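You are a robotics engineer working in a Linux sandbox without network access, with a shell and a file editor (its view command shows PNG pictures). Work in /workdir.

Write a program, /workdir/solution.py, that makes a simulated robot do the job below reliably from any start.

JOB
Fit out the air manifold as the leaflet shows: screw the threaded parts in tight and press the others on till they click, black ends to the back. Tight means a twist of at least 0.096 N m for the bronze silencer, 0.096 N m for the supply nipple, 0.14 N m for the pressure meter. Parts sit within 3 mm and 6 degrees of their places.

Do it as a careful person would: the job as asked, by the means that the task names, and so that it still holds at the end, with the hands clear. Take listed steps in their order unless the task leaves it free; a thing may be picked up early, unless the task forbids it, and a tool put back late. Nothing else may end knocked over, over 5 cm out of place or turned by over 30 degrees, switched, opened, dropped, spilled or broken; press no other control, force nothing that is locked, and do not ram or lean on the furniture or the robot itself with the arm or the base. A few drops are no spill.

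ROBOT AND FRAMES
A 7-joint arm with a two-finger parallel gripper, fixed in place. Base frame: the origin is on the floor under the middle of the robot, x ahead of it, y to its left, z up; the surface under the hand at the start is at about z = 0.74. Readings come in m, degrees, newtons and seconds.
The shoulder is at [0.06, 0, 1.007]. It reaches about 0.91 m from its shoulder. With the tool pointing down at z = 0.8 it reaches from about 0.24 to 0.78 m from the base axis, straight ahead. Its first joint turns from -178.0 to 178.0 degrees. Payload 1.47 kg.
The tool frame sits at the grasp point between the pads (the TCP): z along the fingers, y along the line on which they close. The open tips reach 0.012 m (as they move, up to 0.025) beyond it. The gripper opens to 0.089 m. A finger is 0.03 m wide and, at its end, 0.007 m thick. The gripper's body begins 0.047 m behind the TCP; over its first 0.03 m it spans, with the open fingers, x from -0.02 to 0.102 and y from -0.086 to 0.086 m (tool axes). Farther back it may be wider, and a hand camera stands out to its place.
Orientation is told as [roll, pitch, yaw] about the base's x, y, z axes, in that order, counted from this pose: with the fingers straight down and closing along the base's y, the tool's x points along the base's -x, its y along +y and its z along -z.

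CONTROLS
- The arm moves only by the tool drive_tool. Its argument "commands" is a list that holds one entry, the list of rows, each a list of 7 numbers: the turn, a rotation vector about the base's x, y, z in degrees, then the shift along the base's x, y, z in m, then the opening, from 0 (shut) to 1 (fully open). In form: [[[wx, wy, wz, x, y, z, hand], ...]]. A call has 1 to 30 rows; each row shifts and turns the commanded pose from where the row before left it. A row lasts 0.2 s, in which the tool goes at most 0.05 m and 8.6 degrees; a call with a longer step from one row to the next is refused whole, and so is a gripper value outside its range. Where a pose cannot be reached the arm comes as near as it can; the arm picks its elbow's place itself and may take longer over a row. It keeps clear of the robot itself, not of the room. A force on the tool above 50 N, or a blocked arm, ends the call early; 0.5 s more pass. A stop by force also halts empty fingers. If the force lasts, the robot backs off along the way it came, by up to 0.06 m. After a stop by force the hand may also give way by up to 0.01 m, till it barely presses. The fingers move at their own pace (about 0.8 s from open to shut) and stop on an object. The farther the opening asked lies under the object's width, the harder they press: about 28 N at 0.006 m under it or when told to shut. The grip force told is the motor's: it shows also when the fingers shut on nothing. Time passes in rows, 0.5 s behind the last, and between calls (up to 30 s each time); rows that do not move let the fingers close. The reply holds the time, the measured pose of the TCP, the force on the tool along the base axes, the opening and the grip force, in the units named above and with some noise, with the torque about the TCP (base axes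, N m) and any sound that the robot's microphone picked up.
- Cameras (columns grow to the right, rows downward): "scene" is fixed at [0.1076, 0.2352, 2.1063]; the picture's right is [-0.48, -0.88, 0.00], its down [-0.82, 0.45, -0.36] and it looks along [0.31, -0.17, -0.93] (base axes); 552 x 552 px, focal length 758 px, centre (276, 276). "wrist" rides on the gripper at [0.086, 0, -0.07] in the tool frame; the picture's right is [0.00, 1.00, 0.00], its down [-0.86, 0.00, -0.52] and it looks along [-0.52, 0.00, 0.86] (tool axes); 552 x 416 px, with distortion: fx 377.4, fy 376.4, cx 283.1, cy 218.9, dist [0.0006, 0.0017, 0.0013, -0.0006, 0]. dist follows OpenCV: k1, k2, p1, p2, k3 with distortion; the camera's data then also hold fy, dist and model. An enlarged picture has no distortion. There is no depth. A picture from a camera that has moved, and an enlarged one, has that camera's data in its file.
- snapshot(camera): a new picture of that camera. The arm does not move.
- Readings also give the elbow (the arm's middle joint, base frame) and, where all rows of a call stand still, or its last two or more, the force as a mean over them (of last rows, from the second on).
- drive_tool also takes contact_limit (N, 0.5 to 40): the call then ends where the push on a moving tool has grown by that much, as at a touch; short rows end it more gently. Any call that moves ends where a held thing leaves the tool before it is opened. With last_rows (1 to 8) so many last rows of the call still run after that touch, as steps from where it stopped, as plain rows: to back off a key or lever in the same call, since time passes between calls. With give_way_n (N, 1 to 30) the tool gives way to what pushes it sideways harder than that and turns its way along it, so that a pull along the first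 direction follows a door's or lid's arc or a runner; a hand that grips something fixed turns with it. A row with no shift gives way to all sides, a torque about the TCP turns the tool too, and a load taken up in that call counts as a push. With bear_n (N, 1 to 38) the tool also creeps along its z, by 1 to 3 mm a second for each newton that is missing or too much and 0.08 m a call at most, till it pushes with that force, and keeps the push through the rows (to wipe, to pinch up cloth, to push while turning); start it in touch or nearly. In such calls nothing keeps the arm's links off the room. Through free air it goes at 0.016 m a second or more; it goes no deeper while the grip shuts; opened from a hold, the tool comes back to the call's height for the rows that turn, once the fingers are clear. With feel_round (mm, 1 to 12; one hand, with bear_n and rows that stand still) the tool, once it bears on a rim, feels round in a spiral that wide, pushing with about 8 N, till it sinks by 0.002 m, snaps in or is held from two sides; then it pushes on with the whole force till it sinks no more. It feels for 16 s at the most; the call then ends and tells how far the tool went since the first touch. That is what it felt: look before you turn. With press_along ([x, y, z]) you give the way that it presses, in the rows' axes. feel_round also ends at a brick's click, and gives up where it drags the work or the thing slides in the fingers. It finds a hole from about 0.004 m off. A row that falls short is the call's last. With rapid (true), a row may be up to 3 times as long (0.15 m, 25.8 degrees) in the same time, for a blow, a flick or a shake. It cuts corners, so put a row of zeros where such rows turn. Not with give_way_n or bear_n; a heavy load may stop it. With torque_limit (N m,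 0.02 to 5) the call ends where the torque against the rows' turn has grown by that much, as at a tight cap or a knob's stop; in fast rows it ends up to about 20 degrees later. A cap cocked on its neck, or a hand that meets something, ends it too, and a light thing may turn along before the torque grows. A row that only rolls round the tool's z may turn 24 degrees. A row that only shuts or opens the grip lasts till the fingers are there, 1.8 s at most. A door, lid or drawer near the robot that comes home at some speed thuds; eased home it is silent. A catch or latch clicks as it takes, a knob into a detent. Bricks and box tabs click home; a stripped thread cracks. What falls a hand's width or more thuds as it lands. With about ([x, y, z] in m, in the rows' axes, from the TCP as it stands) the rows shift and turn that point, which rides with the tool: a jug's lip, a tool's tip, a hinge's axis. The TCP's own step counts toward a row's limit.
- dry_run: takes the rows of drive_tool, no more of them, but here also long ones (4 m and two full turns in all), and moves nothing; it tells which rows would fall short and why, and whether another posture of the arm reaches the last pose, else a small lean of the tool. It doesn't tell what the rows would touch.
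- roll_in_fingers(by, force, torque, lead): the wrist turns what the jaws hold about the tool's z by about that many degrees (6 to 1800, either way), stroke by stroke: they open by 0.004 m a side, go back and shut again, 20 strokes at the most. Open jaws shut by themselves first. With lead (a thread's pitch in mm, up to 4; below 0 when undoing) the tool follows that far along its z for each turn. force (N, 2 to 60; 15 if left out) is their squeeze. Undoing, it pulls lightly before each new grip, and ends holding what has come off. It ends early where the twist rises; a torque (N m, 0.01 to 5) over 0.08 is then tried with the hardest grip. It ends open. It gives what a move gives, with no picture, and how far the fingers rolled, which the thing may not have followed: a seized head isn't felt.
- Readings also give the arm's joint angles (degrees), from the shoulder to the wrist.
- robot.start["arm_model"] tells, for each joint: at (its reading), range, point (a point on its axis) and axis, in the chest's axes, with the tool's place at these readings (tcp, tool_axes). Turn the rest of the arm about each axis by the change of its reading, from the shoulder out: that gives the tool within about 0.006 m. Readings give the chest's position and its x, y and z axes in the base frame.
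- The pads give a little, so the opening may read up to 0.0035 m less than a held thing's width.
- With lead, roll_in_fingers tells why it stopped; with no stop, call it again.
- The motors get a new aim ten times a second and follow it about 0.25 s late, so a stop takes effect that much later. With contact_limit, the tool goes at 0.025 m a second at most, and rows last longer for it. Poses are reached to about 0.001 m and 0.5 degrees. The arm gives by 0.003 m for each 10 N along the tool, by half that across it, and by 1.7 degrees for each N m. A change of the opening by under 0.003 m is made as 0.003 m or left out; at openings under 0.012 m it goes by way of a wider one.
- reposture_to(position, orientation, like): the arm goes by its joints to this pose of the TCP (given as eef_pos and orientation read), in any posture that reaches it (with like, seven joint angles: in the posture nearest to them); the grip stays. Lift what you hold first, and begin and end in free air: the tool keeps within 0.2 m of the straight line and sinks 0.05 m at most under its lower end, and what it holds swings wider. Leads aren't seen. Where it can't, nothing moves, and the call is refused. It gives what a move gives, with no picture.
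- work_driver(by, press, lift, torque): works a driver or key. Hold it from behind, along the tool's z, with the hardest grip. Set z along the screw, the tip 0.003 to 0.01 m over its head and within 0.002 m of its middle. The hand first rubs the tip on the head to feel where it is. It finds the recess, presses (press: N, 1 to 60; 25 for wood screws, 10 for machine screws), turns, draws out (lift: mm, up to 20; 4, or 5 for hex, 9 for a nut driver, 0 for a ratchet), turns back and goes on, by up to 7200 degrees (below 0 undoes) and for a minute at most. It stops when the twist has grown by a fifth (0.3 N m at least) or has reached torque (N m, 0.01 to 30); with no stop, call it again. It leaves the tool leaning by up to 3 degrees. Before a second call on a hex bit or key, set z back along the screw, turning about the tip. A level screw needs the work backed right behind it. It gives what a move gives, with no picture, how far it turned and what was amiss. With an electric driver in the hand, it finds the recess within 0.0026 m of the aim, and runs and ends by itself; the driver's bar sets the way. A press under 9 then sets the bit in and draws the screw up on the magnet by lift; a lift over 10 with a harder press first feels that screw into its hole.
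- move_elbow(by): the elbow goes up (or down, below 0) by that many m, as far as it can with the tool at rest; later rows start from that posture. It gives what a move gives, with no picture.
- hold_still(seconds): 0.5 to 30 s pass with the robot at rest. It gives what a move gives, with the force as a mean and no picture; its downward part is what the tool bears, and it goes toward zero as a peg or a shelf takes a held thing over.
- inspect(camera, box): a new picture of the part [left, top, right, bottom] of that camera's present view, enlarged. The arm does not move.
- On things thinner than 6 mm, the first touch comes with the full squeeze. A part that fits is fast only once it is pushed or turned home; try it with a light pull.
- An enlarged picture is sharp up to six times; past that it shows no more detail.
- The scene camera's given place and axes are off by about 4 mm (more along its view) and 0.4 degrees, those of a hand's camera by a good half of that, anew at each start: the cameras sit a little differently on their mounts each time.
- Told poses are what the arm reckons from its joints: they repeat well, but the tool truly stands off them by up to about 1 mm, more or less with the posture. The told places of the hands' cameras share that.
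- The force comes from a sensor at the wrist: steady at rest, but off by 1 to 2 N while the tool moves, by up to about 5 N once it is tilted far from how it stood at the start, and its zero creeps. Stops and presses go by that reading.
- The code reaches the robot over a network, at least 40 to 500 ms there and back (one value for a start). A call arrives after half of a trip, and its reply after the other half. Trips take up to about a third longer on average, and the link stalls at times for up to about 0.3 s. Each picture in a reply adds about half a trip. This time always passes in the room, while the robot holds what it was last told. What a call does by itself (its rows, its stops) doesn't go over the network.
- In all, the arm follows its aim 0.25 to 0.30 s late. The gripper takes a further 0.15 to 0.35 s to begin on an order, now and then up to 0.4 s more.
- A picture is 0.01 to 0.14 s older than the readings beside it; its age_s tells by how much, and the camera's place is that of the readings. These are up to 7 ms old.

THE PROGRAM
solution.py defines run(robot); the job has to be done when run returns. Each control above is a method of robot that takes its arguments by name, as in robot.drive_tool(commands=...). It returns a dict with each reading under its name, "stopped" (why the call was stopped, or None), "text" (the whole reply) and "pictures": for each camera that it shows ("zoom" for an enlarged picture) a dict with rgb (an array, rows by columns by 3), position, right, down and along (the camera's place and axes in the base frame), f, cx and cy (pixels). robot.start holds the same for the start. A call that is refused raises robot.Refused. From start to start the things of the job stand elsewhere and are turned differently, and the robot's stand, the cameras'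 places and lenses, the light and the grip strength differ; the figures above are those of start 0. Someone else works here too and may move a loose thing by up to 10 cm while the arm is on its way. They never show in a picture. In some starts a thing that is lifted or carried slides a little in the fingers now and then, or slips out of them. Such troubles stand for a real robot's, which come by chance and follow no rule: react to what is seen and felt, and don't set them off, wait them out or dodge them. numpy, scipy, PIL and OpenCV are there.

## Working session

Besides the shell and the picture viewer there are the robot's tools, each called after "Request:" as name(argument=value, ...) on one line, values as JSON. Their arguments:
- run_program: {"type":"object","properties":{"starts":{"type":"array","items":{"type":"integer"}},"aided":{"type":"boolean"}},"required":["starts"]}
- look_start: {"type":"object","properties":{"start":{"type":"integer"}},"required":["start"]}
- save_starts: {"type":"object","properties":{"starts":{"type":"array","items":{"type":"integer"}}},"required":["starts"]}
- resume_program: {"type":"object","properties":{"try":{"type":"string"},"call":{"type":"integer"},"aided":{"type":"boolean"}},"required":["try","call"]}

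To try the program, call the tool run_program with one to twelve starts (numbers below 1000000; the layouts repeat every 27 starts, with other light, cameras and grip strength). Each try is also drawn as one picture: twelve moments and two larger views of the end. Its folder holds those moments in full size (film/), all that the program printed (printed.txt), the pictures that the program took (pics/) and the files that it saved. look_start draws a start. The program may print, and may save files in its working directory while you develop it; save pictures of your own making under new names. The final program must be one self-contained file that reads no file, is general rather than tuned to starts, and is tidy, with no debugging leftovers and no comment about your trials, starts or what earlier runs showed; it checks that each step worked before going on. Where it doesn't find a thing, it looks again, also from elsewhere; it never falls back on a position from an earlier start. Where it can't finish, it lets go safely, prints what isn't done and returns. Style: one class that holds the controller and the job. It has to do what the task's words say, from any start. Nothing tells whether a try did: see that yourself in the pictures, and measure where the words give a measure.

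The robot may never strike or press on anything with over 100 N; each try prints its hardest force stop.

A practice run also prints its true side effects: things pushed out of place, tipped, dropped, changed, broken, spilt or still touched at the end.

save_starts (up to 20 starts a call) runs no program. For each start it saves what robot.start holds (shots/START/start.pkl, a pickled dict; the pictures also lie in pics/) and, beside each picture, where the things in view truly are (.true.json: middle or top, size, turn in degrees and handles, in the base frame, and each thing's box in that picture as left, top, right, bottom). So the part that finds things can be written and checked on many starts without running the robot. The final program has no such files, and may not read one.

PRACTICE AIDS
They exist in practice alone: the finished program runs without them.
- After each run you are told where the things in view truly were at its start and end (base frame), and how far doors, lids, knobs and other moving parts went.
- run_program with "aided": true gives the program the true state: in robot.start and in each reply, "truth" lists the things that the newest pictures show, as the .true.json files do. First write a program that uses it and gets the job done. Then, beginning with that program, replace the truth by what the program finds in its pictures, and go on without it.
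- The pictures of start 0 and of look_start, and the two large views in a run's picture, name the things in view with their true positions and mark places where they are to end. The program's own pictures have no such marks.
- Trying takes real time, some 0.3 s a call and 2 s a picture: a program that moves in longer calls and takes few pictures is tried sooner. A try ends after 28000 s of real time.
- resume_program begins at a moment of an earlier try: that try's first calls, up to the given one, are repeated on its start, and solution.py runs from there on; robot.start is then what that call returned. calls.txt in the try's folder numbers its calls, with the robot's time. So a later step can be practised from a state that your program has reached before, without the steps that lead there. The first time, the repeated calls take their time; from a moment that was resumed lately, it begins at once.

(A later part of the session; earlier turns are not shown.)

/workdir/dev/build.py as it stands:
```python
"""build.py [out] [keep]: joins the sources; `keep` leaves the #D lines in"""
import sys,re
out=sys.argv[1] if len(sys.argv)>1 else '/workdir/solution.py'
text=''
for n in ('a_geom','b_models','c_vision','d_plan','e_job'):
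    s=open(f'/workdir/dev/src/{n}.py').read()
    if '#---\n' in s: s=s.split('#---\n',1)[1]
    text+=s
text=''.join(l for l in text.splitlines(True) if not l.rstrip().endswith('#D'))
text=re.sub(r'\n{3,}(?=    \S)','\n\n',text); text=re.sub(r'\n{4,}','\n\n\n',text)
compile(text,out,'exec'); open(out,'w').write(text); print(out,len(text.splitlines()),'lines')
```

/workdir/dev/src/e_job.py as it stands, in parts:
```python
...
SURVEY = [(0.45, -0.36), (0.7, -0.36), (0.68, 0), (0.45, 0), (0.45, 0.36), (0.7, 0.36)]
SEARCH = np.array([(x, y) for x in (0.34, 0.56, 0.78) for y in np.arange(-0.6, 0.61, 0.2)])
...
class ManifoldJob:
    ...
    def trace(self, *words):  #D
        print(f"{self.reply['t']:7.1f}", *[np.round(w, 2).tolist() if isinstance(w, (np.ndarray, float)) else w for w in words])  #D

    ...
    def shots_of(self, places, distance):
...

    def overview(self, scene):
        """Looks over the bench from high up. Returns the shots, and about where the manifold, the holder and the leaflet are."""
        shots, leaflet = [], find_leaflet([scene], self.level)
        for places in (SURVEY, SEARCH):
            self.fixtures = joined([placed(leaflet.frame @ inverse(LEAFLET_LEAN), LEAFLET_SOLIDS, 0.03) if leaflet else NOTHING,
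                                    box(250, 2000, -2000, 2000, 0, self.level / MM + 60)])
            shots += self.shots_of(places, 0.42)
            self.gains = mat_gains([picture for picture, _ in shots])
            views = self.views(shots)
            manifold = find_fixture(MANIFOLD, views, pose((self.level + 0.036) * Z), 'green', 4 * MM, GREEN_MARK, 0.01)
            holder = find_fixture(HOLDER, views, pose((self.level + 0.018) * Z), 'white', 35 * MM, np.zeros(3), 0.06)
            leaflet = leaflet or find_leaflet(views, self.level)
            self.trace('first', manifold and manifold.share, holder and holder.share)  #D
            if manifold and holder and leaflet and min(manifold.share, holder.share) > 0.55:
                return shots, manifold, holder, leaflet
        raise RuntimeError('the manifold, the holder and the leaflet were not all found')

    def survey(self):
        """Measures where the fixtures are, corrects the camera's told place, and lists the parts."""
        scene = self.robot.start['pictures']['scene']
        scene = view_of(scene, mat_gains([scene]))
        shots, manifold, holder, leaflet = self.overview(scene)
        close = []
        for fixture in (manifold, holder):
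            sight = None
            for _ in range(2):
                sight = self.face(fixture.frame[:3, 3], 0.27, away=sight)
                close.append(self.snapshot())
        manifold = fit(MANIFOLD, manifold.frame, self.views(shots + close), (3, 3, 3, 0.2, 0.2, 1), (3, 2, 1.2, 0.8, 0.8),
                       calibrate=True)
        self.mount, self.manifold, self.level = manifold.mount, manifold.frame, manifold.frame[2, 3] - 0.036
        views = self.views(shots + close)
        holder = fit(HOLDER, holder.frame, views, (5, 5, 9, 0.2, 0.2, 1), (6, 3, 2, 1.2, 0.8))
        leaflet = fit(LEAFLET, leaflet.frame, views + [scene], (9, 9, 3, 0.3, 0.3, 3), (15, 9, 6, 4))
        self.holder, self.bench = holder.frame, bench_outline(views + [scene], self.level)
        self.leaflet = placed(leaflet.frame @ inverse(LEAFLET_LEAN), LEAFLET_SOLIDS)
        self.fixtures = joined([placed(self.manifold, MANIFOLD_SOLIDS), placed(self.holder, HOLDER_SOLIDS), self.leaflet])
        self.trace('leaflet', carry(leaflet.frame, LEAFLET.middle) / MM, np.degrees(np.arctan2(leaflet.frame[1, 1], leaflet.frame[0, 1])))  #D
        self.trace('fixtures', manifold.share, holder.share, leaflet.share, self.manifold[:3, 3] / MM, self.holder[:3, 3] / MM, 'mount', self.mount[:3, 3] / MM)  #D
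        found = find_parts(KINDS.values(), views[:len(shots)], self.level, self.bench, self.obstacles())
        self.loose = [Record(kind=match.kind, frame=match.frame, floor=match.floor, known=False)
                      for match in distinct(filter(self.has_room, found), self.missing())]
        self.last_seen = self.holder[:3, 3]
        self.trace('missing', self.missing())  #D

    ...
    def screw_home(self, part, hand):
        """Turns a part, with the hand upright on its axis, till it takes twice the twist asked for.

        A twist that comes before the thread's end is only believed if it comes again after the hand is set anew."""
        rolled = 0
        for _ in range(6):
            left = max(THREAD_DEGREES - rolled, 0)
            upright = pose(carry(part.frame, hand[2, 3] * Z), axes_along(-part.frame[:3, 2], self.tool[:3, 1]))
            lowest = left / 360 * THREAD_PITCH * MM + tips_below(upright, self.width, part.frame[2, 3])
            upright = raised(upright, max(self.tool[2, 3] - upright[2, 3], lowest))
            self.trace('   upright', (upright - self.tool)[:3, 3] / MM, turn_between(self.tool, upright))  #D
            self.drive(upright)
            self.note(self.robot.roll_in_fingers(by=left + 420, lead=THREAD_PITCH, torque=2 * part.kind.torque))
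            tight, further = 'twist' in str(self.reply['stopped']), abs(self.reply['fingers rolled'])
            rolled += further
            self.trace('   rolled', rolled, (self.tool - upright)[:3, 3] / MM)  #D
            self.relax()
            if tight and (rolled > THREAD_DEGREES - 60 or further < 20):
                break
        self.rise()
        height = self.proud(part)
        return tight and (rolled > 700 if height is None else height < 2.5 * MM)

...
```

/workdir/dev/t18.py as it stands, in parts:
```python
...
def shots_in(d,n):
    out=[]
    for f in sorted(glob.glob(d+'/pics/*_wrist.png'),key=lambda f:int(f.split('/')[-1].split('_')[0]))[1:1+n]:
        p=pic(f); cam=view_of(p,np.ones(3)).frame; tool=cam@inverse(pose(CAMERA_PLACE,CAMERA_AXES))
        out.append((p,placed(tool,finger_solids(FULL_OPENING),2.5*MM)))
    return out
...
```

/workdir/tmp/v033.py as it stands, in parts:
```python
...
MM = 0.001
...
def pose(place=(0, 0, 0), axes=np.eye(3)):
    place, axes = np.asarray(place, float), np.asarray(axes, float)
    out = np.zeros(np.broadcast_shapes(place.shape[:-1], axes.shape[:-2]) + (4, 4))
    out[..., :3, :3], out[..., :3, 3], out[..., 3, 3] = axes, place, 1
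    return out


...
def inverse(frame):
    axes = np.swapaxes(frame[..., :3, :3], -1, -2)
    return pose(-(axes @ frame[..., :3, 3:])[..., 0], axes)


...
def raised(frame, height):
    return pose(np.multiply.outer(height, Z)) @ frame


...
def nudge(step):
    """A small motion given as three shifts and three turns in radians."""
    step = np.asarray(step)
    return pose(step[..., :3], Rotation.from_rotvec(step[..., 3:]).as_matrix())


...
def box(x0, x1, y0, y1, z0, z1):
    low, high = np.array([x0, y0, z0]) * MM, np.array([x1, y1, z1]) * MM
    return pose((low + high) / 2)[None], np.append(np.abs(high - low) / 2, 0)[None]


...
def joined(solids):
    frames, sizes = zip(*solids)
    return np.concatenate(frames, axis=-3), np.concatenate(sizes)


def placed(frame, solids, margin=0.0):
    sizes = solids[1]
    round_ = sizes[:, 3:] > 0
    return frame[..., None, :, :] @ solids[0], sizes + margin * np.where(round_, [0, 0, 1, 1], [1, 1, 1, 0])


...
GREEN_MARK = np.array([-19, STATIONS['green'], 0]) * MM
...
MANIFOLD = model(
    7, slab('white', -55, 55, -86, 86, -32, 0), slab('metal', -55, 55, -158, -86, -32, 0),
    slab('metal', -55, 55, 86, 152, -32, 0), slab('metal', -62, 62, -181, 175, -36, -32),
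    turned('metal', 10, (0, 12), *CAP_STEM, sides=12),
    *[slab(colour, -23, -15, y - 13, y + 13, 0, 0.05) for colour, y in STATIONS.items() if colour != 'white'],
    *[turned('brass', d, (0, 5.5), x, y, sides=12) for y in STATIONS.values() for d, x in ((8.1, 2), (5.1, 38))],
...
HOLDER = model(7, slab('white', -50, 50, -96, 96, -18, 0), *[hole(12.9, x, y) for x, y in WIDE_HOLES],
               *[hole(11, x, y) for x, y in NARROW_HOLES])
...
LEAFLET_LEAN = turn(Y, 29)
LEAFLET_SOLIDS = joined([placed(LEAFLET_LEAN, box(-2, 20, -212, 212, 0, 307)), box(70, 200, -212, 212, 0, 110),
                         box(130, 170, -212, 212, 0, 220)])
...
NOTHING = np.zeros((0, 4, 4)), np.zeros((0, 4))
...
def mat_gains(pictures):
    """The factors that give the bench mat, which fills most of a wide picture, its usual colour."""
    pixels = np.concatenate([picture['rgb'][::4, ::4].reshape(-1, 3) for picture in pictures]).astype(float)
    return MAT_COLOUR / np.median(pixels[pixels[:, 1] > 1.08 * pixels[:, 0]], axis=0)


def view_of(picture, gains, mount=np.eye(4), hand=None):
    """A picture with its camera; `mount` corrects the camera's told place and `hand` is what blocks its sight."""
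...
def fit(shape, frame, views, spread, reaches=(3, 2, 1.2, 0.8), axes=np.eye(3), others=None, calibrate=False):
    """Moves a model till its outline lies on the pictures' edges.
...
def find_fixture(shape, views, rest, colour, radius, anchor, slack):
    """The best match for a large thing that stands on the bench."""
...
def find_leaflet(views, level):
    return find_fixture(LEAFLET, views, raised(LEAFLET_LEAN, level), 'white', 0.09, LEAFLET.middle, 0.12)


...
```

```bash
cd /workdir/dev; nproc; cat > t20.py <<'E'
# offline: calibration with added mount errors, old against new
import os; os.environ['OMP_NUM_THREADS']=os.environ['OPENBLAS_NUM_THREADS']='1'
from t18 import *
from multiprocessing import Pool
cv2.setNumThreads(1)
level=.74
def one(a):
    d,k=a; rng=np.random.default_rng(k+100*int(d.split('start')[-1]))
    P=nudge(np.append(rng.normal(0,3*MM,3),rng.normal(0,np.radians(.3),3))*(k>0))
    allshots=shots_in(d,10); shots=allshots[:6]; g=mat_gains([p for p,_ in shots]); V=lambda s,m=np.eye(4):[view_of(p,g,P@m,h) for p,h in s]
    FM=lambda vs:find_fixture(MANIFOLD, vs, pose((level + 0.036) * Z), 'green', 4 * MM, GREEN_MARK, 0.01)
    FH=lambda vs:find_fixture(HOLDER, vs, pose((level + 0.018) * Z), 'white', 35 * MM, np.zeros(3), 0.06)
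    m=FM(V(shots)); h=FH(V(shots))
    if not m or not h: return f'{d[-8:]} {k} NONE'
    old=fit(MANIFOLD,m.frame,V(allshots),(3, 3, 3, 0.2, 0.2, 1), (3, 2, 1.2, 0.8, 0.8),calibrate=True)
    c=fit(MANIFOLD,raised(m.frame,level+.036-m.frame[2,3]),V(shots),(5,5,2,.2,.2,1),(9,6,4,3,2,1.2),calibrate=True)
    h2=FH(V(shots,c.mount))
    new=fit(MANIFOLD,c.frame,V(allshots,c.mount),(3, 3, 3, 0.2, 0.2, 1), (3, 2, 1.2, 0.8, 0.8),calibrate=True)
    def e(f):
        x,y,z=f[:3,3]/MM; return [(x-15+25)%50-25,(y+25)%50-25,z-776]
    return d.split('start')[-1],k,m.share,h.share,old.share,*e(old.frame),c.share,h2.share,new.share,*e(new.frame),np.linalg.norm((P@c.mount@new.mount)[:3,3]-P[:3,3])/MM
if __name__=='__main__':
    ds=sorted(glob.glob('/workdir/runs/03[23]_start*'))
    with Pool(int(sys.argv[1])) as p: R=p.map(one,[(d,k) for d in ds for k in range(4)],1)
    pickle.dump(R,open('/workdir/tmp/t20.pkl','wb'))
    print([r for r in R if isinstance(r,str)]); R=[r for r in R if not isinstance(r,str)]
    A=np.array([r[1:] for r in R],float); np.set_printoptions(precision=2,suppress=True,linewidth=200)
    print('m h old ex ey ez | c h2 new ex ey ez | mount')
    for nm,sel in (('plain',A[:,0]==0),('perturbed',A[:,0]>0)):
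        B=A[sel,1:]; print(nm); [print(' ',n,f(B,axis=0)) for n,f in (('min',np.min),('mean',np.mean),('std',np.std),('max',np.max))]
    for r in R:
        if r[0]=='106' or abs(r[-2])>1.5 or r[9]<.6: print(r[0],np.array(r[1:],float))
E
time timeout 560 python3 t20.py $(nproc)
```

```text
2
[]
m h old ex ey ez | c h2 new ex ey ez | mount
plain
  min [ 0.69  0.46  0.84 -1.6  -1.74 -1.6   0.84  0.76  0.85 -1.51 -1.77 -0.78  0.43]
  mean [ 0.85  0.83  0.91 -0.09  0.11  0.35  0.91  0.88  0.91 -0.08  0.11  0.29  3.21]
  std [0.06 0.1  0.03 1.1  1.11 0.67 0.05 0.06 0.03 1.08 1.1  0.56 1.85]
  max [0.96 0.98 0.95 2.35 2.08 1.84 0.98 1.   0.95 2.29 1.98 1.41 8.93]
perturbed
  min [ 0.56  0.42  0.53 -5.52 -8.62 -4.07  0.72  0.44  0.63 -1.53 -2.59 -0.87  0.64]
  mean [0.76 0.74 0.88 0.07 0.24 0.31 0.91 0.87 0.9  0.02 0.2  0.28 5.23]
  std [0.09 0.13 0.09 1.86 2.07 0.98 0.05 0.08 0.06 1.28 1.53 0.58 2.56]
  max [ 0.96  0.96  0.95  9.96  6.48  2.38  0.98  1.    0.95  6.04  8.74  1.52 12.48]
93 [ 3.    0.79  0.71  0.85 -1.13 -1.24  2.38  0.87  0.8   0.85 -1.17 -1.48  1.52  8.14]
106 [ 0.    0.69  0.46  0.85 -1.06  0.52 -1.6   0.84  0.84  0.85 -1.16  0.5  -0.67  8.93]
106 [ 1.    0.6   0.5   0.86 -0.89  1.15 -2.42  0.84  0.84  0.85 -1.1   0.68 -0.82 11.98]
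106 [ 2.    0.56  0.54  0.77 -1.03  0.38 -2.3   0.84  0.84  0.85 -1.12  0.64 -0.82  8.93]
106 [ 3.    0.65  0.42  0.67 -3.93 -8.62 -4.07  0.83  0.83  0.85 -1.18  0.46 -0.7  12.48]
97 [2.   0.78 0.59 0.8  0.12 2.24 1.36 0.82 0.44 0.63 1.46 8.74 0.9  2.77]
real	4m33.630s
user	8m27.723s
sys	0m30.181s
```

```bash
cd /workdir/dev; python3 - <<'E'
s=open('t20.py').read()
a=s.index("    m=FM(V(shots)); h=FH"); b=s.index("    def e(f):")
s=s[:a]+'''    m=FM(V(shots)); h=old=m
    cal=lambda f,vs:fit(MANIFOLD,raised(f,level+.036-f[2,3]),vs,(5,5,2,.2,.2,1),(9,6,4,3,2,1.2,.8,.8),calibrate=True)
    c=cal(m.frame,V(shots)); h2=FH(V(shots,c.mount))
    new=cal(c.frame,V(allshots,c.mount))
    old=fit(HOLDER,h2.frame,V(allshots,c.mount@new.mount),(5, 5, 9, 0.2, 0.2, 1), (6, 3, 2, 1.2, 0.8))
    old.frame=raised(new.frame,old.frame[2,3]+.018-new.frame[2,3])
'''+s[b:]
s=s.replace("range(4)","range(6)").replace("r[9]<.6","r[9]<.65 or r[4]<.75 or r[10]<.8")
open('t21.py','w').write(s)
E
time timeout 570 python3 t21.py 2
```

```text
[]
m h old ex ey ez | c h2 new ex ey ez | mount
plain
  min [ 0.69  0.69  0.81 -1.51 -1.77 -0.9   0.84  0.77  0.85 -1.51 -1.77 -0.65  0.42]
  mean [ 0.85  0.85  0.9  -0.08  0.11  0.24  0.91  0.88  0.91 -0.08  0.11  0.28  3.22]
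  std [0.06 0.06 0.05 1.09 1.1  0.55 0.05 0.06 0.03 1.09 1.1  0.51 1.85]
  max [0.96 0.96 0.99 2.28 1.98 1.26 0.98 1.   0.95 2.28 1.98 1.26 8.96]
perturbed
  min [ 0.55  0.55  0.81 -1.53 -1.78 -1.02  0.72  0.44  0.84 -1.53 -1.78 -0.75  0.62]
  mean [ 0.75  0.75  0.9  -0.08  0.12  0.23  0.91  0.87  0.91 -0.08  0.12  0.27  5.74]
  std [0.1  0.1  0.05 1.09 1.1  0.56 0.05 0.07 0.03 1.09 1.1  0.51 2.77]
  max [ 0.96  0.96  0.99  2.37  2.    1.29  0.98  1.    0.95  2.37  2.    1.34 13.72]
106 [ 0.    0.69  0.69  0.81 -1.21  0.43 -0.33  0.84  0.84  0.85 -1.21  0.43 -0.48  8.96]
106 [ 1.    0.6   0.6   0.81 -1.17  0.59 -0.56  0.84  0.84  0.85 -1.17  0.59 -0.54 12.14]
106 [ 2.    0.56  0.56  0.81 -1.18  0.56 -0.6   0.84  0.84  0.85 -1.18  0.56 -0.59  9.03]
106 [ 3.    0.65  0.65  0.81 -1.23  0.39 -0.33  0.83  0.83  0.85 -1.23  0.39 -0.49 12.53]
106 [ 4.    0.55  0.55  0.81 -1.23  0.46 -0.47  0.84  0.83  0.85 -1.23  0.46 -0.53 10.65]
106 [ 5.    0.66  0.66  0.81 -1.18  0.56 -0.52  0.83  0.84  0.84 -1.18  0.56 -0.5   5.69]
97 [ 2.    0.78  0.78  0.84 -1.38  0.42  0.54  0.82  0.44  0.9  -1.38  0.42  0.24  8.88]
real	4m59.696s
user	9m20.469s
sys	0m31.247s
```

```bash
cd /workdir; python3 - <<'E'
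p='dev/src/e_job.py'
s=open(p).read()
def rep(old,new):
    global s
    assert s.count(old)==1,old
    s=s.replace(old,new)
old=s[s.index("    def overview(self"):s.index("    def survey(self):")]
new='''    def calibrate(self, frame, shots):
        """Corrects the camera's told place by shots of the manifold, which is about at that pose. Returns the manifold's fit."""
        match = fit(MANIFOLD, pose([*frame[:2, 3], self.level + 0.036], frame[:3, :3]), self.views(shots), (5, 5, 2, 0.2, 0.2, 1),
                    (9, 6, 4, 3, 2, 1.2, 0.8, 0.8), calibrate=True)
        self.mount = self.mount @ match.mount
        return match

    def overview(self, scene):
        """Looks over the bench from high up. Returns the shots, and about where the manifold, the holder and the leaflet are."""
        shots, leaflet = [], find_leaflet([scene], self.level)
        for places in (SURVEY, SEARCH):
            self.fixtures = joined([placed(leaflet.frame @ inverse(LEAFLET_LEAN), LEAFLET_SOLIDS, 0.03) if leaflet else NOTHING,
                                    box(250, 2000, -2000, 2000, 0, self.level / MM + 60)])
            shots += self.shots_of(places, 0.42)
            self.gains, self.mount = mat_gains([picture for picture, _ in shots]), np.eye(4)
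            manifold = find_fixture(MANIFOLD, self.views(shots), pose((self.level + 0.036) * Z), 'green', 4 * MM, GREEN_MARK, 0.01)
            manifold = manifold and self.calibrate(manifold.frame, shots)
            views = self.views(shots)
            holder = find_fixture(HOLDER, views, pose((self.level + 0.018) * Z), 'white', 35 * MM, np.zeros(3), 0.06)
            leaflet = leaflet or find_leaflet(views, self.level)
            self.trace('first', manifold and manifold.share, holder and holder.share)  #D
            if manifold and holder and leaflet and min(manifold.share, holder.share) > 0.55:
                return shots, manifold, holder, leaflet
        raise RuntimeError('the manifold, the holder and the leaflet were not all found')

'''
s=s.replace(old,new)
rep('''"""Measures where the fixtures are, corrects the camera's told place, and lists the parts."""''','''"""Measures where the fixtures are, and lists the parts."""''')
rep('''        manifold = fit(MANIFOLD, manifold.frame, self.views(shots + close), (3, 3, 3, 0.2, 0.2, 1), (3, 2, 1.2, 0.8, 0.8),
                       calibrate=True)
        self.mount, self.manifold, self.level = manifold.mount, manifold.frame, manifold.frame[2, 3] - 0.036
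''','''        manifold = self.calibrate(manifold.frame, shots + close)
        self.manifold, self.level = manifold.frame, manifold.frame[2, 3] - 0.036
''')
open(p,'w').write(s)
E
head -5 runs/033_start98/calls.txt | cut -c1-200; wc runs/033_start98/calls.txt; cat runs/033_start98/printed.txt | head; grep -n -E "roll_in|bear_n" runs/033_start98/calls.txt | cut -c1-170
```

```text
1 3.4 s reposture_to
2 4.5 s hold_still
3 4.6 s snapshot
4 6.7 s reposture_to
5 7.8 s hold_still
 1110  4440 26582 runs/033_start98/calls.txt
silencer: the silencer slipped out of the fingers; trying again
silencer: the silencer slipped out of the fingers; trying again
green: the green did not go home; trying again
stopper: the stopper slipped out of the fingers; trying again
all parts are fitted
67:67 151.7 s roll_in_fingers
70:70 178.0 s roll_in_fingers
159:159 361.1 s roll_in_fingers
162:162 385.8 s roll_in_fingers
338:338 685.5 s roll_in_fingers
432:432 886.4 s roll_in_fingers
```

View /workdir/runs/033_start98/film.png

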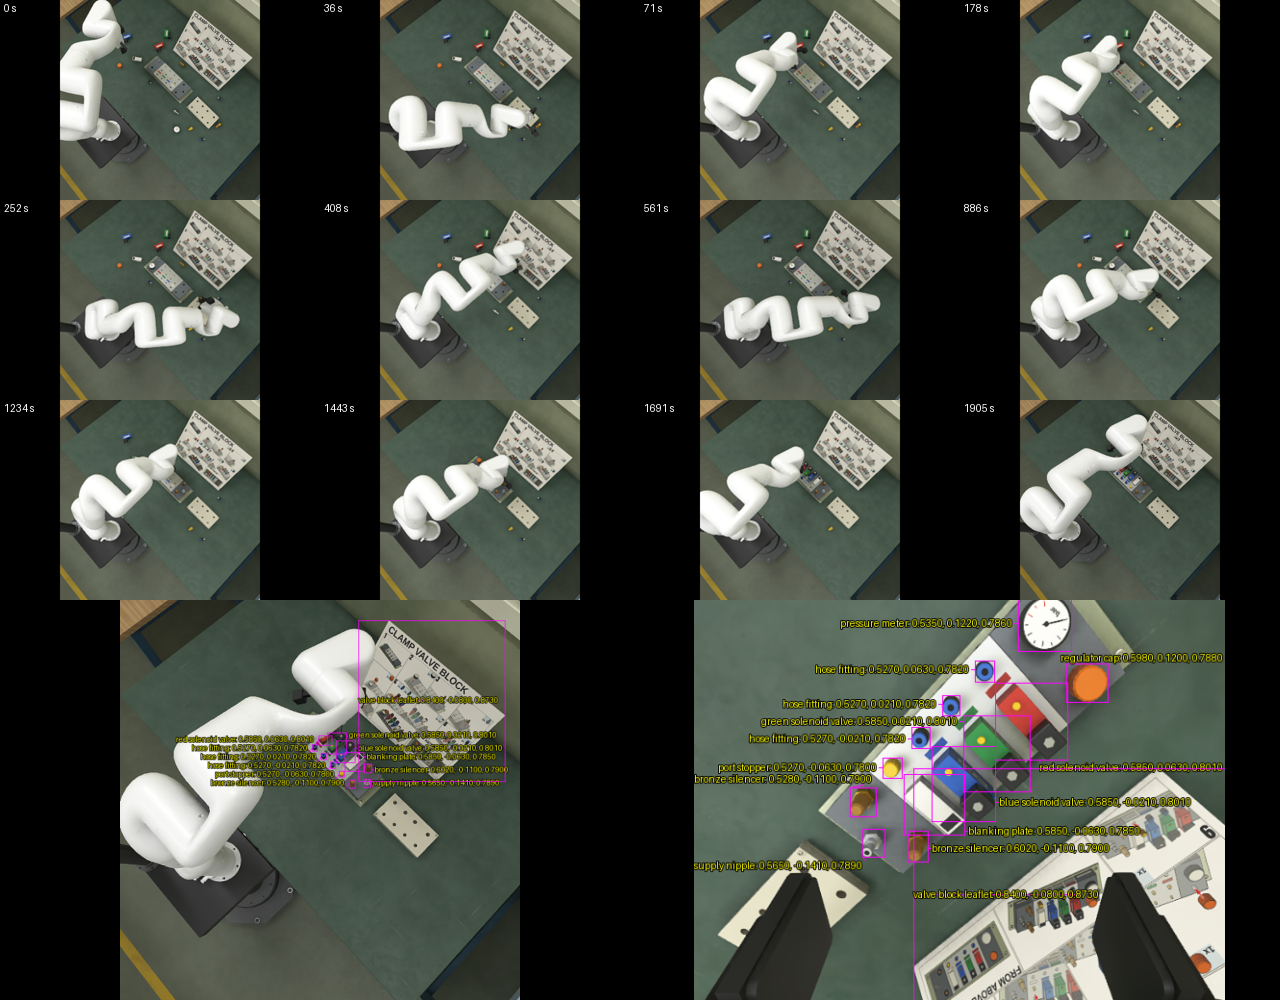

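```bash
cd /workdir; python3 dev/build.py; cp solution.py tmp/v034.py; awk 'length>131{print FNR": "length}' solution.py; python3 -c "import solution"
```

```text
/workdir/solution.py 1707 lines
```

Request:
run_program(starts=[106,107,108,109,110,111,112,113,114,115,116,117], aided=false)

```text
start 106: the program ran to its end; ended at 2046 s after 1061 calls; force stops 0; side effects: none; picture: runs/035_start106/film.png
truly, at the start (base frame, m): red solenoid valve middle [0.555, 0.365, 0.752], turned 42.0 degrees; green solenoid valve middle [0.348, 0.291, 0.752], turned -147.0 degrees; blue solenoid valve middle [0.656, 0.373, 0.752], turned 26.0 degrees; blanking plate middle [0.341, 0.134, 0.749], turned 7.0 degrees; hose fitting middle [0.541, -0.072, 0.753], turned 15.0 degrees; hose fitting middle [0.471, 0.024, 0.748], turned 101.0 degrees; hose fitting middle [0.504, -0.22, 0.748], turned 78.0 degrees; port stopper middle [0.607, -0.099, 0.748], turned 35.0 degrees; bronze silencer middle [0.679, 0.099, 0.749], turned 2.0 degrees; bronze silencer middle [0.379, -0.092, 0.749], turned -149.0 degrees; supply nipple middle [0.442, -0.15, 0.75], turned -61.0 degrees; pressure meter middle [0.693, -0.328, 0.759], turned -126.0 degrees; regulator cap middle [0.69, 0.245, 0.752], turned 112.0 degrees
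truly, at the end (base frame, m): red solenoid valve middle [0.585, 0.163, 0.801], turned -90.0 degrees; green solenoid valve middle [0.585, 0.121, 0.801], turned -90.0 degrees; blue solenoid valve middle [0.585, 0.079, 0.801], turned -90.0 degrees; blanking plate middle [0.585, 0.037, 0.785], turned -90.0 degrees; hose fitting middle [0.527, 0.163, 0.782], turned 21.0 degrees; hose fitting middle [0.527, 0.079, 0.782], turned 44.0 degrees; hose fitting middle [0.527, 0.121, 0.782], turned -16.0 degrees; port stopper middle [0.527, 0.037, 0.78], turned 100.0 degrees; bronze silencer middle [0.602, -0.01, 0.79], turned -88.0 degrees; bronze silencer middle [0.528, -0.01, 0.79], turned 45.0 degrees; supply nipple middle [0.565, -0.041, 0.789], turned 16.0 degrees; pressure meter middle [0.535, 0.222, 0.786], turned -83.0 degrees; regulator cap middle [0.598, 0.22, 0.788], turned 111.0 degrees; valve block leaflet middle [0.855, 0.094, 0.873], turned -97.0 degrees
silencer: the silencer is not where it was; trying again
all parts are fitted

start 107: the program ran to its end; ended at 1945 s after 1100 calls; force stops 0; side effects: none; picture: runs/035_start107/film.png
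truly, at the start (base frame, m): red solenoid valve middle [0.581, 0.52, 0.752], turned 48.0 degrees; green solenoid valve middle [0.504, 0.279, 0.752], turned -140.0 degrees; blue solenoid valve middle [0.649, 0.282, 0.752], turned -85.0 degrees; blanking plate middle [0.335, 0.337, 0.749], turned 114.0 degrees; hose fitting middle [0.699, -0.257, 0.748], turned -96.0 degrees; hose fitting middle [0.432, 0.058, 0.748], turned 1.0 degrees; hose fitting middle [0.333, -0.17, 0.748], turned -4.0 degrees; port stopper middle [0.77, -0.376, 0.748], turned 54.0 degrees; bronze silencer middle [0.361, -0.111, 0.749], turned 118.0 degrees; bronze silencer middle [0.655, -0.156, 0.749], turned -160.0 degrees; supply nipple middle [0.673, -0.094, 0.75], turned 176.0 degrees; pressure meter middle [0.455, -0.055, 0.76], turned 86.0 degrees; regulator cap middle [0.48, 0.468, 0.752], turned 165.0 degrees
truly, at the end (base frame, m): red solenoid valve middle [0.585, 0.113, 0.801], turned -90.0 degrees; green solenoid valve middle [0.585, 0.071, 0.801], turned -90.0 degrees; blue solenoid valve middle [0.585, 0.029, 0.801], turned -90.0 degrees; blanking plate middle [0.585, -0.013, 0.785], turned -90.0 degrees; hose fitting middle [0.527, 0.113, 0.782], turned -73.0 degrees; hose fitting middle [0.527, 0.029, 0.782], turned -56.0 degrees; hose fitting middle [0.527, 0.071, 0.782], turned 47.0 degrees; port stopper middle [0.527, -0.013, 0.78], turned -96.0 degrees; bronze silencer middle [0.528, -0.06, 0.79], turned -135.0 degrees; bronze silencer middle [0.602, -0.06, 0.79], turned -136.0 degrees; supply nipple middle [0.565, -0.091, 0.789], turned -104.0 degrees; pressure meter middle [0.535, 0.172, 0.786], turned -18.0 degrees; regulator cap middle [0.598, 0.17, 0.788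], turned 136.0 degrees; valve block leaflet middle [0.824, 0.032, 0.873], turned -92.0 degrees
silencer: the fingers missed the silencer; trying again
all parts are fitted

start 108: the program ran to its end; ended at 1826 s after 1081 calls; force stops 0; side effects: none; picture: runs/035_start108/film.png
truly, at the start (base frame, m): red solenoid valve middle [0.488, 0.298, 0.752], turned 135.0 degrees; green solenoid valve middle [0.403, 0.034, 0.752], turned 38.0 degrees; blue solenoid valve middle [0.701, 0.326, 0.752], turned 114.0 degrees; blanking plate middle [0.592, 0.314, 0.749], turned 25.0 degrees; hose fitting middle [0.525, -0.446, 0.748], turned 179.0 degrees; hose fitting middle [0.428, -0.192, 0.748], turned -56.0 degrees; hose fitting middle [0.709, -0.283, 0.748], turned -35.0 degrees; port stopper middle [0.678, -0.151, 0.748], turned 169.0 degrees; bronze silencer middle [0.415, -0.097, 0.749], turned 128.0 degrees; bronze silencer middle [0.469, -0.352, 0.749], turned 26.0 degrees; supply nipple middle [0.659, -0.22, 0.75], turned 157.0 degrees; pressure meter middle [0.637, -0.294, 0.759], turned 175.0 degrees; regulator cap middle [0.686, -0.042, 0.752], turned 72.0 degrees
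truly, at the end (base frame, m): red solenoid valve middle [0.585, 0.063, 0.801], turned -90.0 degrees; green solenoid valve middle [0.585, 0.021, 0.801], turned -90.0 degrees; blue solenoid valve middle [0.585, -0.021, 0.801], turned -90.0 degrees; blanking plate middle [0.585, -0.063, 0.785], turned -90.0 degrees; hose fitting middle [0.527, -0.021, 0.782], turned 85.0 degrees; hose fitting middle [0.527, 0.021, 0.782], turned 71.0 degrees; hose fitting middle [0.527, 0.063, 0.782], turned 63.0 degrees; port stopper middle [0.527, -0.063, 0.78], turned 20.0 degrees; bronze silencer middle [0.528, -0.11, 0.79], turned 167.0 degrees; bronze silencer middle [0.602, -0.11, 0.79], turned 75.0 degrees; supply nipple middle [0.565, -0.141, 0.789], turned 61.0 degrees; pressure meter middle [0.535, 0.122, 0.786], turned -140.0 degrees; regulator cap middle [0.598, 0.12, 0.788], turned 92.0 degrees; valve block leaflet middle [0.855, 0.005, 0.873], turned -81.0 degrees
silencer: the silencer slipped out of the fingers; trying again
silencer: the silencer slipped out of the fingers; trying again
all parts are fitted

start 109: the program ran to its end; ended at 1876 s after 1085 calls; force stops 0; side effects: none; picture: runs/035_start109/film.png
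truly, at the start (base frame, m): red solenoid valve middle [0.64, 0.372, 0.752], turned 102.0 degrees; green solenoid valve middle [0.491, 0.026, 0.752], turned -95.0 degrees; blue solenoid valve middle [0.707, 0.101, 0.752], turned -12.0 degrees; blanking plate middle [0.482, 0.139, 0.749], turned -145.0 degrees; hose fitting middle [0.584, -0.45, 0.748], turned -15.0 degrees; hose fitting middle [0.414, 0.008, 0.748], turned 35.0 degrees; hose fitting middle [0.85, -0.251, 0.748], turned 142.0 degrees; port stopper middle [0.488, -0.151, 0.748], turned -33.0 degrees; bronze silencer middle [0.714, -0.066, 0.749], turned -102.0 degrees; bronze silencer middle [0.708, -0.121, 0.749], turned -21.0 degrees; supply nipple middle [0.75, -0.193, 0.75], turned -178.0 degrees; pressure meter middle [0.577, -0.148, 0.759], turned -25.0 degrees; regulator cap middle [0.705, 0.276, 0.752], turned -125.0 degrees
truly, at the end (base frame, m): red solenoid valve middle [0.635, 0.113, 0.801], turned -90.0 degrees; green solenoid valve middle [0.635, 0.071, 0.801], turned -90.0 degrees; blue solenoid valve middle [0.635, 0.029, 0.801], turned -90.0 degrees; blanking plate middle [0.635, -0.013, 0.785], turned -90.0 degrees; hose fitting middle [0.577, 0.113, 0.782], turned -77.0 degrees; hose fitting middle [0.577, 0.029, 0.782], turned -54.0 degrees; hose fitting middle [0.577, 0.071, 0.782], turned -97.0 degrees; port stopper middle [0.577, -0.013, 0.78], turned -59.0 degrees; bronze silencer middle [0.578, -0.06, 0.79], turned -135.0 degrees; bronze silencer middle [0.652, -0.06, 0.79], turned -135.0 degrees; supply nipple middle [0.615, -0.091, 0.789], turned -120.0 degrees; pressure meter middle [0.585, 0.172, 0.786], turned 6.0 degrees; regulator cap middle [0.648, 0.17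, 0.788], turned -119.0 degrees; valve block leaflet middle [0.889, 0.099, 0.873], turned -81.0 degrees
all parts are fitted

start 110: the program ran to its end; ended at 1756 s after 997 calls; force stops 0; side effects: none; picture: runs/035_start110/film.png
truly, at the start (base frame, m): red solenoid valve middle [0.647, 0.175, 0.752], turned 43.0 degrees; green solenoid valve middle [0.539, 0.243, 0.752], turned -30.0 degrees; blue solenoid valve middle [0.355, 0.001, 0.752], turned -139.0 degrees; blanking plate middle [0.652, 0.285, 0.749], turned 45.0 degrees; hose fitting middle [0.683, -0.48, 0.748], turned -56.0 degrees; hose fitting middle [0.454, -0.262, 0.748], turned -127.0 degrees; hose fitting middle [0.731, -0.151, 0.748], turned -100.0 degrees; port stopper middle [0.386, -0.249, 0.748], turned 141.0 degrees; bronze silencer middle [0.551, -0.61, 0.749], turned 54.0 degrees; bronze silencer middle [0.439, -0.43, 0.749], turned -163.0 degrees; supply nipple middle [0.712, -0.399, 0.75], turned 103.0 degrees; pressure meter middle [0.446, -0.137, 0.759], turned -83.0 degrees; regulator cap middle [0.523, -0.226, 0.752], turned 137.0 degrees
truly, at the end (base frame, m): red solenoid valve middle [0.635, -0.087, 0.801], turned -90.0 degrees; green solenoid valve middle [0.635, -0.129, 0.801], turned -90.0 degrees; blue solenoid valve middle [0.635, -0.171, 0.801], turned -90.0 degrees; blanking plate middle [0.635, -0.213, 0.785], turned -90.0 degrees; hose fitting middle [0.577, -0.129, 0.782], turned 72.0 degrees; hose fitting middle [0.577, -0.171, 0.782], turned -159.0 degrees; hose fitting middle [0.577, -0.087, 0.782], turned -121.0 degrees; port stopper middle [0.577, -0.213, 0.78], turned 59.0 degrees; bronze silencer middle [0.578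, -0.26, 0.79], turned -165.0 degrees; bronze silencer middle [0.652, -0.26, 0.79], turned -135.0 degrees; supply nipple middle [0.615, -0.291, 0.789], turned -150.0 degrees; pressure meter middle [0.585, -0.028, 0.786], turned -73.0 degrees; regulator cap middle [0.648, -0.03, 0.788], turned 171.0 degrees; valve block leaflet middle [0.857, -0.122, 0.873], turned -90.0 degrees
all parts are fitted

start 111: the program ran to its end; ended at 2050 s after 977 calls; force stops 0; side effects: none; picture: runs/035_start111/film.png
truly, at the start (base frame, m): red solenoid valve middle [0.497, 0.188, 0.752], turned -8.0 degrees; green solenoid valve middle [0.428, 0.334, 0.752], turned -36.0 degrees; blue solenoid valve middle [0.478, 0.529, 0.752], turned 52.0 degrees; blanking plate middle [0.61, 0.327, 0.749], turned 125.0 degrees; hose fitting middle [0.545, -0.157, 0.748], turned -26.0 degrees; hose fitting middle [0.483, -0.019, 0.748], turned -151.0 degrees; hose fitting middle [0.405, -0.184, 0.748], turned 48.0 degrees; port stopper middle [0.719, -0.305, 0.748], turned -98.0 degrees; bronze silencer middle [0.39, -0.112, 0.749], turned -50.0 degrees; bronze silencer middle [0.647, -0.095, 0.749], turned -24.0 degrees; supply nipple middle [0.758, -0.097, 0.75], turned -32.0 degrees; pressure meter middle [0.729, 0.007, 0.759], turned -97.0 degrees; regulator cap middle [0.721, 0.227, 0.752], turned 76.0 degrees
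truly, at the end (base frame, m): red solenoid valve middle [0.635, 0.163, 0.801], turned -90.0 degrees; green solenoid valve middle [0.635, 0.121, 0.801], turned -90.0 degrees; blue solenoid valve middle [0.635, 0.079, 0.801], turned -90.0 degrees; blanking plate middle [0.635, 0.037, 0.785], turned -90.0 degrees; hose fitting middle [0.577, 0.163, 0.782], turned -6.0 degrees; hose fitting middle [0.577, 0.121, 0.782], turned -69.0 degrees; hose fitting middle [0.577, 0.079, 0.782], turned -51.0 degrees; port stopper middle [0.577, 0.037, 0.78], turned 18.0 degrees; bronze silencer middle [0.652, -0.01, 0.79], turned -89.0 degrees; bronze silencer middle [0.578, -0.01, 0.79], turned -149.0 degrees; supply nipple middle [0.615, -0.041, 0.789], turned -120.0 degrees; pressure meter middle [0.585, 0.222, 0.786], turned -80.0 degrees; regulator cap middle [0.648, 0.22, 0.788], turned 76.0 degrees; valve block leaflet middle [0.903, 0.115, 0.873], turned -89.0 degrees
blue: the blue is not where it was; trying again
all parts are fitted

start 112: the program ran to its end; ended at 2169 s after 1224 calls; force stops 0; side effects: none; picture: runs/035_start112/film.png
truly, at the start (base frame, m): red solenoid valve middle [0.386, 0.106, 0.752], turned 43.0 degrees; green solenoid valve middle [0.656, 0.481, 0.752], turned 18.0 degrees; blue solenoid valve middle [0.322, 0.319, 0.752], turned -162.0 degrees; blanking plate middle [0.504, 0.291, 0.749], turned 135.0 degrees; hose fitting middle [0.664, -0.266, 0.748], turned -51.0 degrees; hose fitting middle [0.641, -0.034, 0.748], turned -24.0 degrees; hose fitting middle [0.436, 0.028, 0.748], turned 142.0 degrees; port stopper middle [0.408, -0.421, 0.748], turned -124.0 degrees; bronze silencer middle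 [0.694, 0.139, 0.749], turned 122.0 degrees; bronze silencer middle [0.706, -0.028, 0.749], turned 64.0 degrees; supply nipple middle [0.599, -0.414, 0.75], turned 134.0 degrees; pressure meter middle [0.51, -0.141, 0.759], turned 30.0 degrees; regulator cap middle [0.439, 0.424, 0.752], turned 54.0 degrees
truly, at the end (base frame, m): red solenoid valve middle [0.585, 0.113, 0.801], turned -90.0 degrees; green solenoid valve middle [0.585, 0.071, 0.801], turned -90.0 degrees; blue solenoid valve middle [0.585, 0.029, 0.801], turned -90.0 degrees; blanking plate middle [0.585, -0.013, 0.785], turned -90.0 degrees; hose fitting middle [0.527, 0.029, 0.782], turned -80.0 degrees; hose fitting middle [0.527, 0.113, 0.782], turned -36.0 degrees; hose fitting middle [0.527, 0.071, 0.782], turned 52.0 degrees; port stopper middle [0.527, -0.013, 0.78], turned -95.0 degrees; bronze silencer middle [0.602, -0.06, 0.79], turned -136.0 degrees; bronze silencer middle [0.528, -0.06, 0.79], turned 105.0 degrees; supply nipple middle [0.565, -0.091, 0.789], turned -90.0 degrees; pressure meter middle [0.535, 0.172, 0.786], turned 89.0 degrees; regulator cap middle [0.598, 0.17, 0.788], turned 22.0 degrees; valve block leaflet middle [0.849, 0.069, 0.873], turned -86.0 degrees
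meter: the meter did not go home; trying again
meter: the meter did not go home; trying again
meter: the meter did not go home; trying again
meter: the meter did not go home; trying again
meter: the meter did not go home; trying again
silencer: the silencer slipped out of the fingers; trying again
cap: the fingers missed the cap; trying again
all parts are fitted

start 113: the program ran to its end; ended at 1989 s after 1023 calls; force stops 0; side effects: none; picture: runs/035_start113/film.png
truly, at the start (base frame, m): red solenoid valve middle [0.565, 0.311, 0.752], turned -178.0 degrees; green solenoid valve middle [0.804, 0.398, 0.752], turned 130.0 degrees; blue solenoid valve middle [0.337, 0.382, 0.752], turned -135.0 degrees; blanking plate middle [0.648, 0.346, 0.749], turned -179.0 degrees; hose fitting middle [0.489, 0.088, 0.748], turned 124.0 degrees; hose fitting middle [0.672, -0.095, 0.748], turned 149.0 degrees; hose fitting middle [0.658, -0.227, 0.748], turned -156.0 degrees; port stopper middle [0.647, -0.304, 0.748], turned 54.0 degrees; bronze silencer middle [0.748, -0.376, 0.749], turned 119.0 degrees; bronze silencer middle [0.568, -0.396, 0.749], turned -121.0 degrees; supply nipple middle [0.772, -0.256, 0.75], turned -97.0 degrees; pressure meter middle [0.452, -0.3, 0.759], turned -59.0 degrees; regulator cap middle [0.605, 0.446, 0.752], turned -64.0 degrees
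truly, at the end (base frame, m): red solenoid valve middle [0.585, 0.113, 0.801], turned -90.0 degrees; green solenoid valve middle [0.585, 0.071, 0.801], turned -90.0 degrees; blue solenoid valve middle [0.585, 0.029, 0.801], turned -90.0 degrees; blanking plate middle [0.585, -0.013, 0.785], turned -90.0 degrees; hose fitting middle [0.527, 0.029, 0.782], turned -38.0 degrees; hose fitting middle [0.527, 0.071, 0.782], turned -25.0 degrees; hose fitting middle [0.527, 0.113, 0.782], turned 25.0 degrees; port stopper middle [0.527, -0.013, 0.78], turned 13.0 degrees; bronze silencer middle [0.528, -0.06, 0.79], turned -73.0 degrees; bronze silencer middle [0.602, -0.06, 0.79], turned -151.0 degrees; supply nipple middle [0.565, -0.091, 0.789], turned -60.0 degrees; pressure meter middle [0.535, 0.172, 0.786], turned -8.0 degrees; regulator cap middle [0.598, 0.17, 0.788], turned -100.0 degrees; valve block leaflet middle [0.821, 0.012, 0.873], turned -91.0 degrees
all parts are fitted

start 114: the program ran to its end; ended at 1919 s after 1117 calls; force stops 0; side effects: none; picture: runs/035_start114/film.png
truly, at the start (base frame, m): red solenoid valve middle [0.42, 0.413, 0.752], turned -101.0 degrees; green solenoid valve middle [0.496, 0.184, 0.752], turned -16.0 degrees; blue solenoid valve middle [0.381, 0.22, 0.752], turned 5.0 degrees; blanking plate middle [0.727, 0.076, 0.749], turned -153.0 degrees; hose fitting middle [0.724, 0.006, 0.748], turned -137.0 degrees; hose fitting middle [0.546, -0.432, 0.748], turned -158.0 degrees; hose fitting middle [0.718, -0.047, 0.748], turned 139.0 degrees; port stopper middle [0.52, -0.352, 0.748], turned 116.0 degrees; bronze silencer middle [0.536, 0.054, 0.749], turned -56.0 degrees; bronze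 silencer middle [0.714, -0.125, 0.749], turned 99.0 degrees; supply nipple middle [0.475, -0.217, 0.75], turned 109.0 degrees; pressure meter middle [0.756, -0.388, 0.759], turned -149.0 degrees; regulator cap middle [0.684, 0.41, 0.752], turned -168.0 degrees
truly, at the end (base frame, m): red solenoid valve middle [0.635, 0.113, 0.801], turned -90.0 degrees; green solenoid valve middle [0.635, 0.071, 0.801], turned -90.0 degrees; blue solenoid valve middle [0.635, 0.029, 0.801], turned -90.0 degrees; blanking plate middle [0.635, -0.013, 0.785], turned -90.0 degrees; hose fitting middle [0.577, 0.071, 0.782], turned -75.0 degrees; hose fitting middle [0.577, 0.113, 0.782], turned -55.0 degrees; hose fitting middle [0.577, 0.029, 0.782], turned -61.0 degrees; port stopper middle [0.577, -0.013, 0.78], turned -56.0 degrees; bronze silencer middle [0.652, -0.06, 0.79], turned 74.0 degrees; bronze silencer middle [0.578, -0.06, 0.79], turned -135.0 degrees; supply nipple middle [0.615, -0.091, 0.789], turned -105.0 degrees; pressure meter middle [0.585, 0.172, 0.786], turned 29.0 degrees; regulator cap middle [0.648, 0.17, 0.788], turned 119.0 degrees; valve block leaflet middle [0.884, 0.037, 0.873], turned -93.0 degrees
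all parts are fitted

start 115: the program ran to its end; ended at 1890 s after 1013 calls; force stops 0; side effects: none; picture: runs/035_start115/film.png
truly, at the start (base frame, m): red solenoid valve middle [0.503, 0.353, 0.752], turned -164.0 degrees; green solenoid valve middle [0.46, 0.2, 0.752], turned -125.0 degrees; blue solenoid valve middle [0.614, 0.42, 0.752], turned -32.0 degrees; blanking plate middle [0.513, 0.453, 0.749], turned 112.0 degrees; hose fitting middle [0.729, -0.1, 0.748], turned -78.0 degrees; hose fitting middle [0.477, -0.141, 0.748], turned 65.0 degrees; hose fitting middle [0.818, -0.227, 0.748], turned 107.0 degrees; port stopper middle [0.405, -0.258, 0.748], turned -155.0 degrees; bronze silencer middle [0.709, -0.174, 0.749], turned -169.0 degrees; bronze silencer middle [0.481, -0.05, 0.749], turned 104.0 degrees; supply nipple middle [0.592, -0.393, 0.75], turned -35.0 degrees; pressure meter middle [0.696, -0.343, 0.759], turned 116.0 degrees; regulator cap middle [0.727, 0.168, 0.752], turned -139.0 degrees; valve block leaflet middle [0.908, 0.036, 0.873], turned -95.0 degrees
truly, at the end (base frame, m): red solenoid valve middle [0.635, 0.113, 0.801], turned -90.0 degrees; green solenoid valve middle [0.635, 0.071, 0.801], turned -90.0 degrees; blue solenoid valve middle [0.635, 0.029, 0.801], turned -90.0 degrees; blanking plate middle [0.635, -0.013, 0.785], turned -90.0 degrees; hose fitting middle [0.577, 0.029, 0.782], turned -105.0 degrees; hose fitting middle [0.577, 0.113, 0.782], turned -77.0 degrees; hose fitting middle [0.577, 0.071, 0.782], turned -136.0 degrees; port stopper middle [0.577, -0.013, 0.78], turned -43.0 degrees; bronze silencer middle [0.578, -0.06, 0.79], turned -134.0 degrees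; bronze silencer middle [0.652, -0.06, 0.79], turned -103.0 degrees; supply nipple middle [0.615, -0.091, 0.789], turned -105.0 degrees; pressure meter middle [0.585, 0.172, 0.786], turned 156.0 degrees; regulator cap middle [0.648, 0.17, 0.788], turned -136.0 degrees; valve block leaflet middle [0.908, 0.036, 0.873], turned -95.0 degrees
all parts are fitted

start 116: the program ran to its end; ended at 1961 s after 983 calls; force stops 0; side effects: none; picture: runs/035_start116/film.png
truly, at the start (base frame, m): red solenoid valve middle [0.717, 0.219, 0.752], turned -35.0 degrees; green solenoid valve middle [0.798, 0.359, 0.752], turned 172.0 degrees; blue solenoid valve middle [0.726, 0.446, 0.752], turned -170.0 degrees; blanking plate middle [0.492, 0.147, 0.749], turned 9.0 degrees; hose fitting middle [0.699, -0.183, 0.748], turned -53.0 degrees; hose fitting middle [0.571, -0.385, 0.748], turned -73.0 degrees; hose fitting middle [0.642, -0.245, 0.763], turned 112.0 degrees; port stopper middle [0.702, -0.376, 0.748], turned 164.0 degrees; bronze silencer middle [0.816, -0.255, 0.749], turned -147.0 degrees; bronze silencer middle [0.731, 0.069, 0.749], turned 77.0 degrees; supply nipple middle [0.372, -0.074, 0.75], turned -167.0 degrees; pressure meter middle [0.464, -0.281, 0.759], turned 131.0 degrees; regulator cap middle [0.634, 0.365, 0.752], turned 40.0 degrees
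truly, at the end (base frame, m): red solenoid valve middle [0.635, 0.113, 0.801], turned -90.0 degrees; green solenoid valve middle [0.635, 0.071, 0.801], turned -90.0 degrees; blue solenoid valve middle [0.635, 0.029, 0.801], turned -90.0 degrees; blanking plate middle [0.635, -0.013, 0.785], turned -90.0 degrees; hose fitting middle [0.577, 0.071, 0.782], turned -68.0 degrees; hose fitting middle [0.577, 0.029, 0.782], turned -33.0 degrees; hose fitting middle [0.577, 0.113, 0.782], turned 158.0 degrees; port stopper middle [0.577, -0.013, 0.78], turned -108.0 degrees; bronze silencer middle [0.652, -0.06, 0.79], turned -77.0 degrees; bronze silencer middle [0.578, -0.06, 0.79], turned -150.0 degrees; supply nipple middle [0.615, -0.091, 0.789], turned -120.0 degrees; pressure meter middle [0.585, 0.172, 0.786], turned 147.0 degrees; regulator cap middle [0.648, 0.17, 0.788], turned 48.0 degrees; valve block leaflet middle [0.871, 0.064, 0.873], turned -89.0 degrees
all parts are fitted

start 117: the program ran to its end; ended at 2444 s after 1257 calls; force stops 0; side effects: none; picture: runs/035_start117/film.png
truly, at the start (base frame, m): red solenoid valve middle [0.629, 0.305, 0.752], turned -112.0 degrees; green solenoid valve middle [0.72, -0.039, 0.752], turned 109.0 degrees; blue solenoid valve middle [0.759, 0.354, 0.752], turned 107.0 degrees; blanking plate middle [0.663, 0.196, 0.749], turned 27.0 degrees; hose fitting middle [0.442, -0.049, 0.748], turned 158.0 degrees; hose fitting middle [0.464, -0.397, 0.748], turned 171.0 degrees; hose fitting middle [0.553, -0.363, 0.748], turned 66.0 degrees; port stopper middle [0.503, -0.142, 0.748], turned 144.0 degrees; bronze silencer middle [0.592, -0.235, 0.752], turned -84.0 degrees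; bronze silencer middle [0.789, -0.377, 0.749], turned -23.0 degrees; supply nipple middle [0.723, -0.279, 0.75], turned 91.0 degrees; pressure meter middle [0.812, -0.287, 0.759], turned 137.0 degrees; regulator cap middle [0.522, 0.223, 0.752], turned -20.0 degrees
truly, at the end (base frame, m): red solenoid valve middle [0.635, 0.013, 0.801], turned -90.0 degrees; green solenoid valve middle [0.635, -0.029, 0.801], turned -90.0 degrees; blue solenoid valve middle [0.635, -0.071, 0.801], turned -90.0 degrees; blanking plate middle [0.635, -0.113, 0.785], turned -90.0 degrees; hose fitting middle [0.577, -0.029, 0.782], turned -85.0 degrees; hose fitting middle [0.577, -0.071, 0.782], turned -90.0 degrees; hose fitting middle [0.577, 0.013, 0.782], turned -64.0 degrees; port stopper middle [0.577, -0.113, 0.78], turned 86.0 degrees; bronze silencer middle [0.578, -0.16, 0.79], turned 59.0 degrees; bronze silencer middle [0.652, -0.16, 0.79], turned -162.0 degrees; supply nipple middle [0.615, -0.191, 0.789], turned -135.0 degrees; pressure meter middle [0.585, 0.072, 0.786], turned 126.0 degrees; regulator cap middle [0.648, 0.07, 0.788], turned -20.0 degrees; valve block leaflet middle [0.881, 0.007, 0.873], turned -93.0 degrees
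green: the green is not where it was; trying again
blank: the blank slipped out of the fingers; trying again
stopper: the stopper slipped out of the fingers; trying again
all parts are fitted
```

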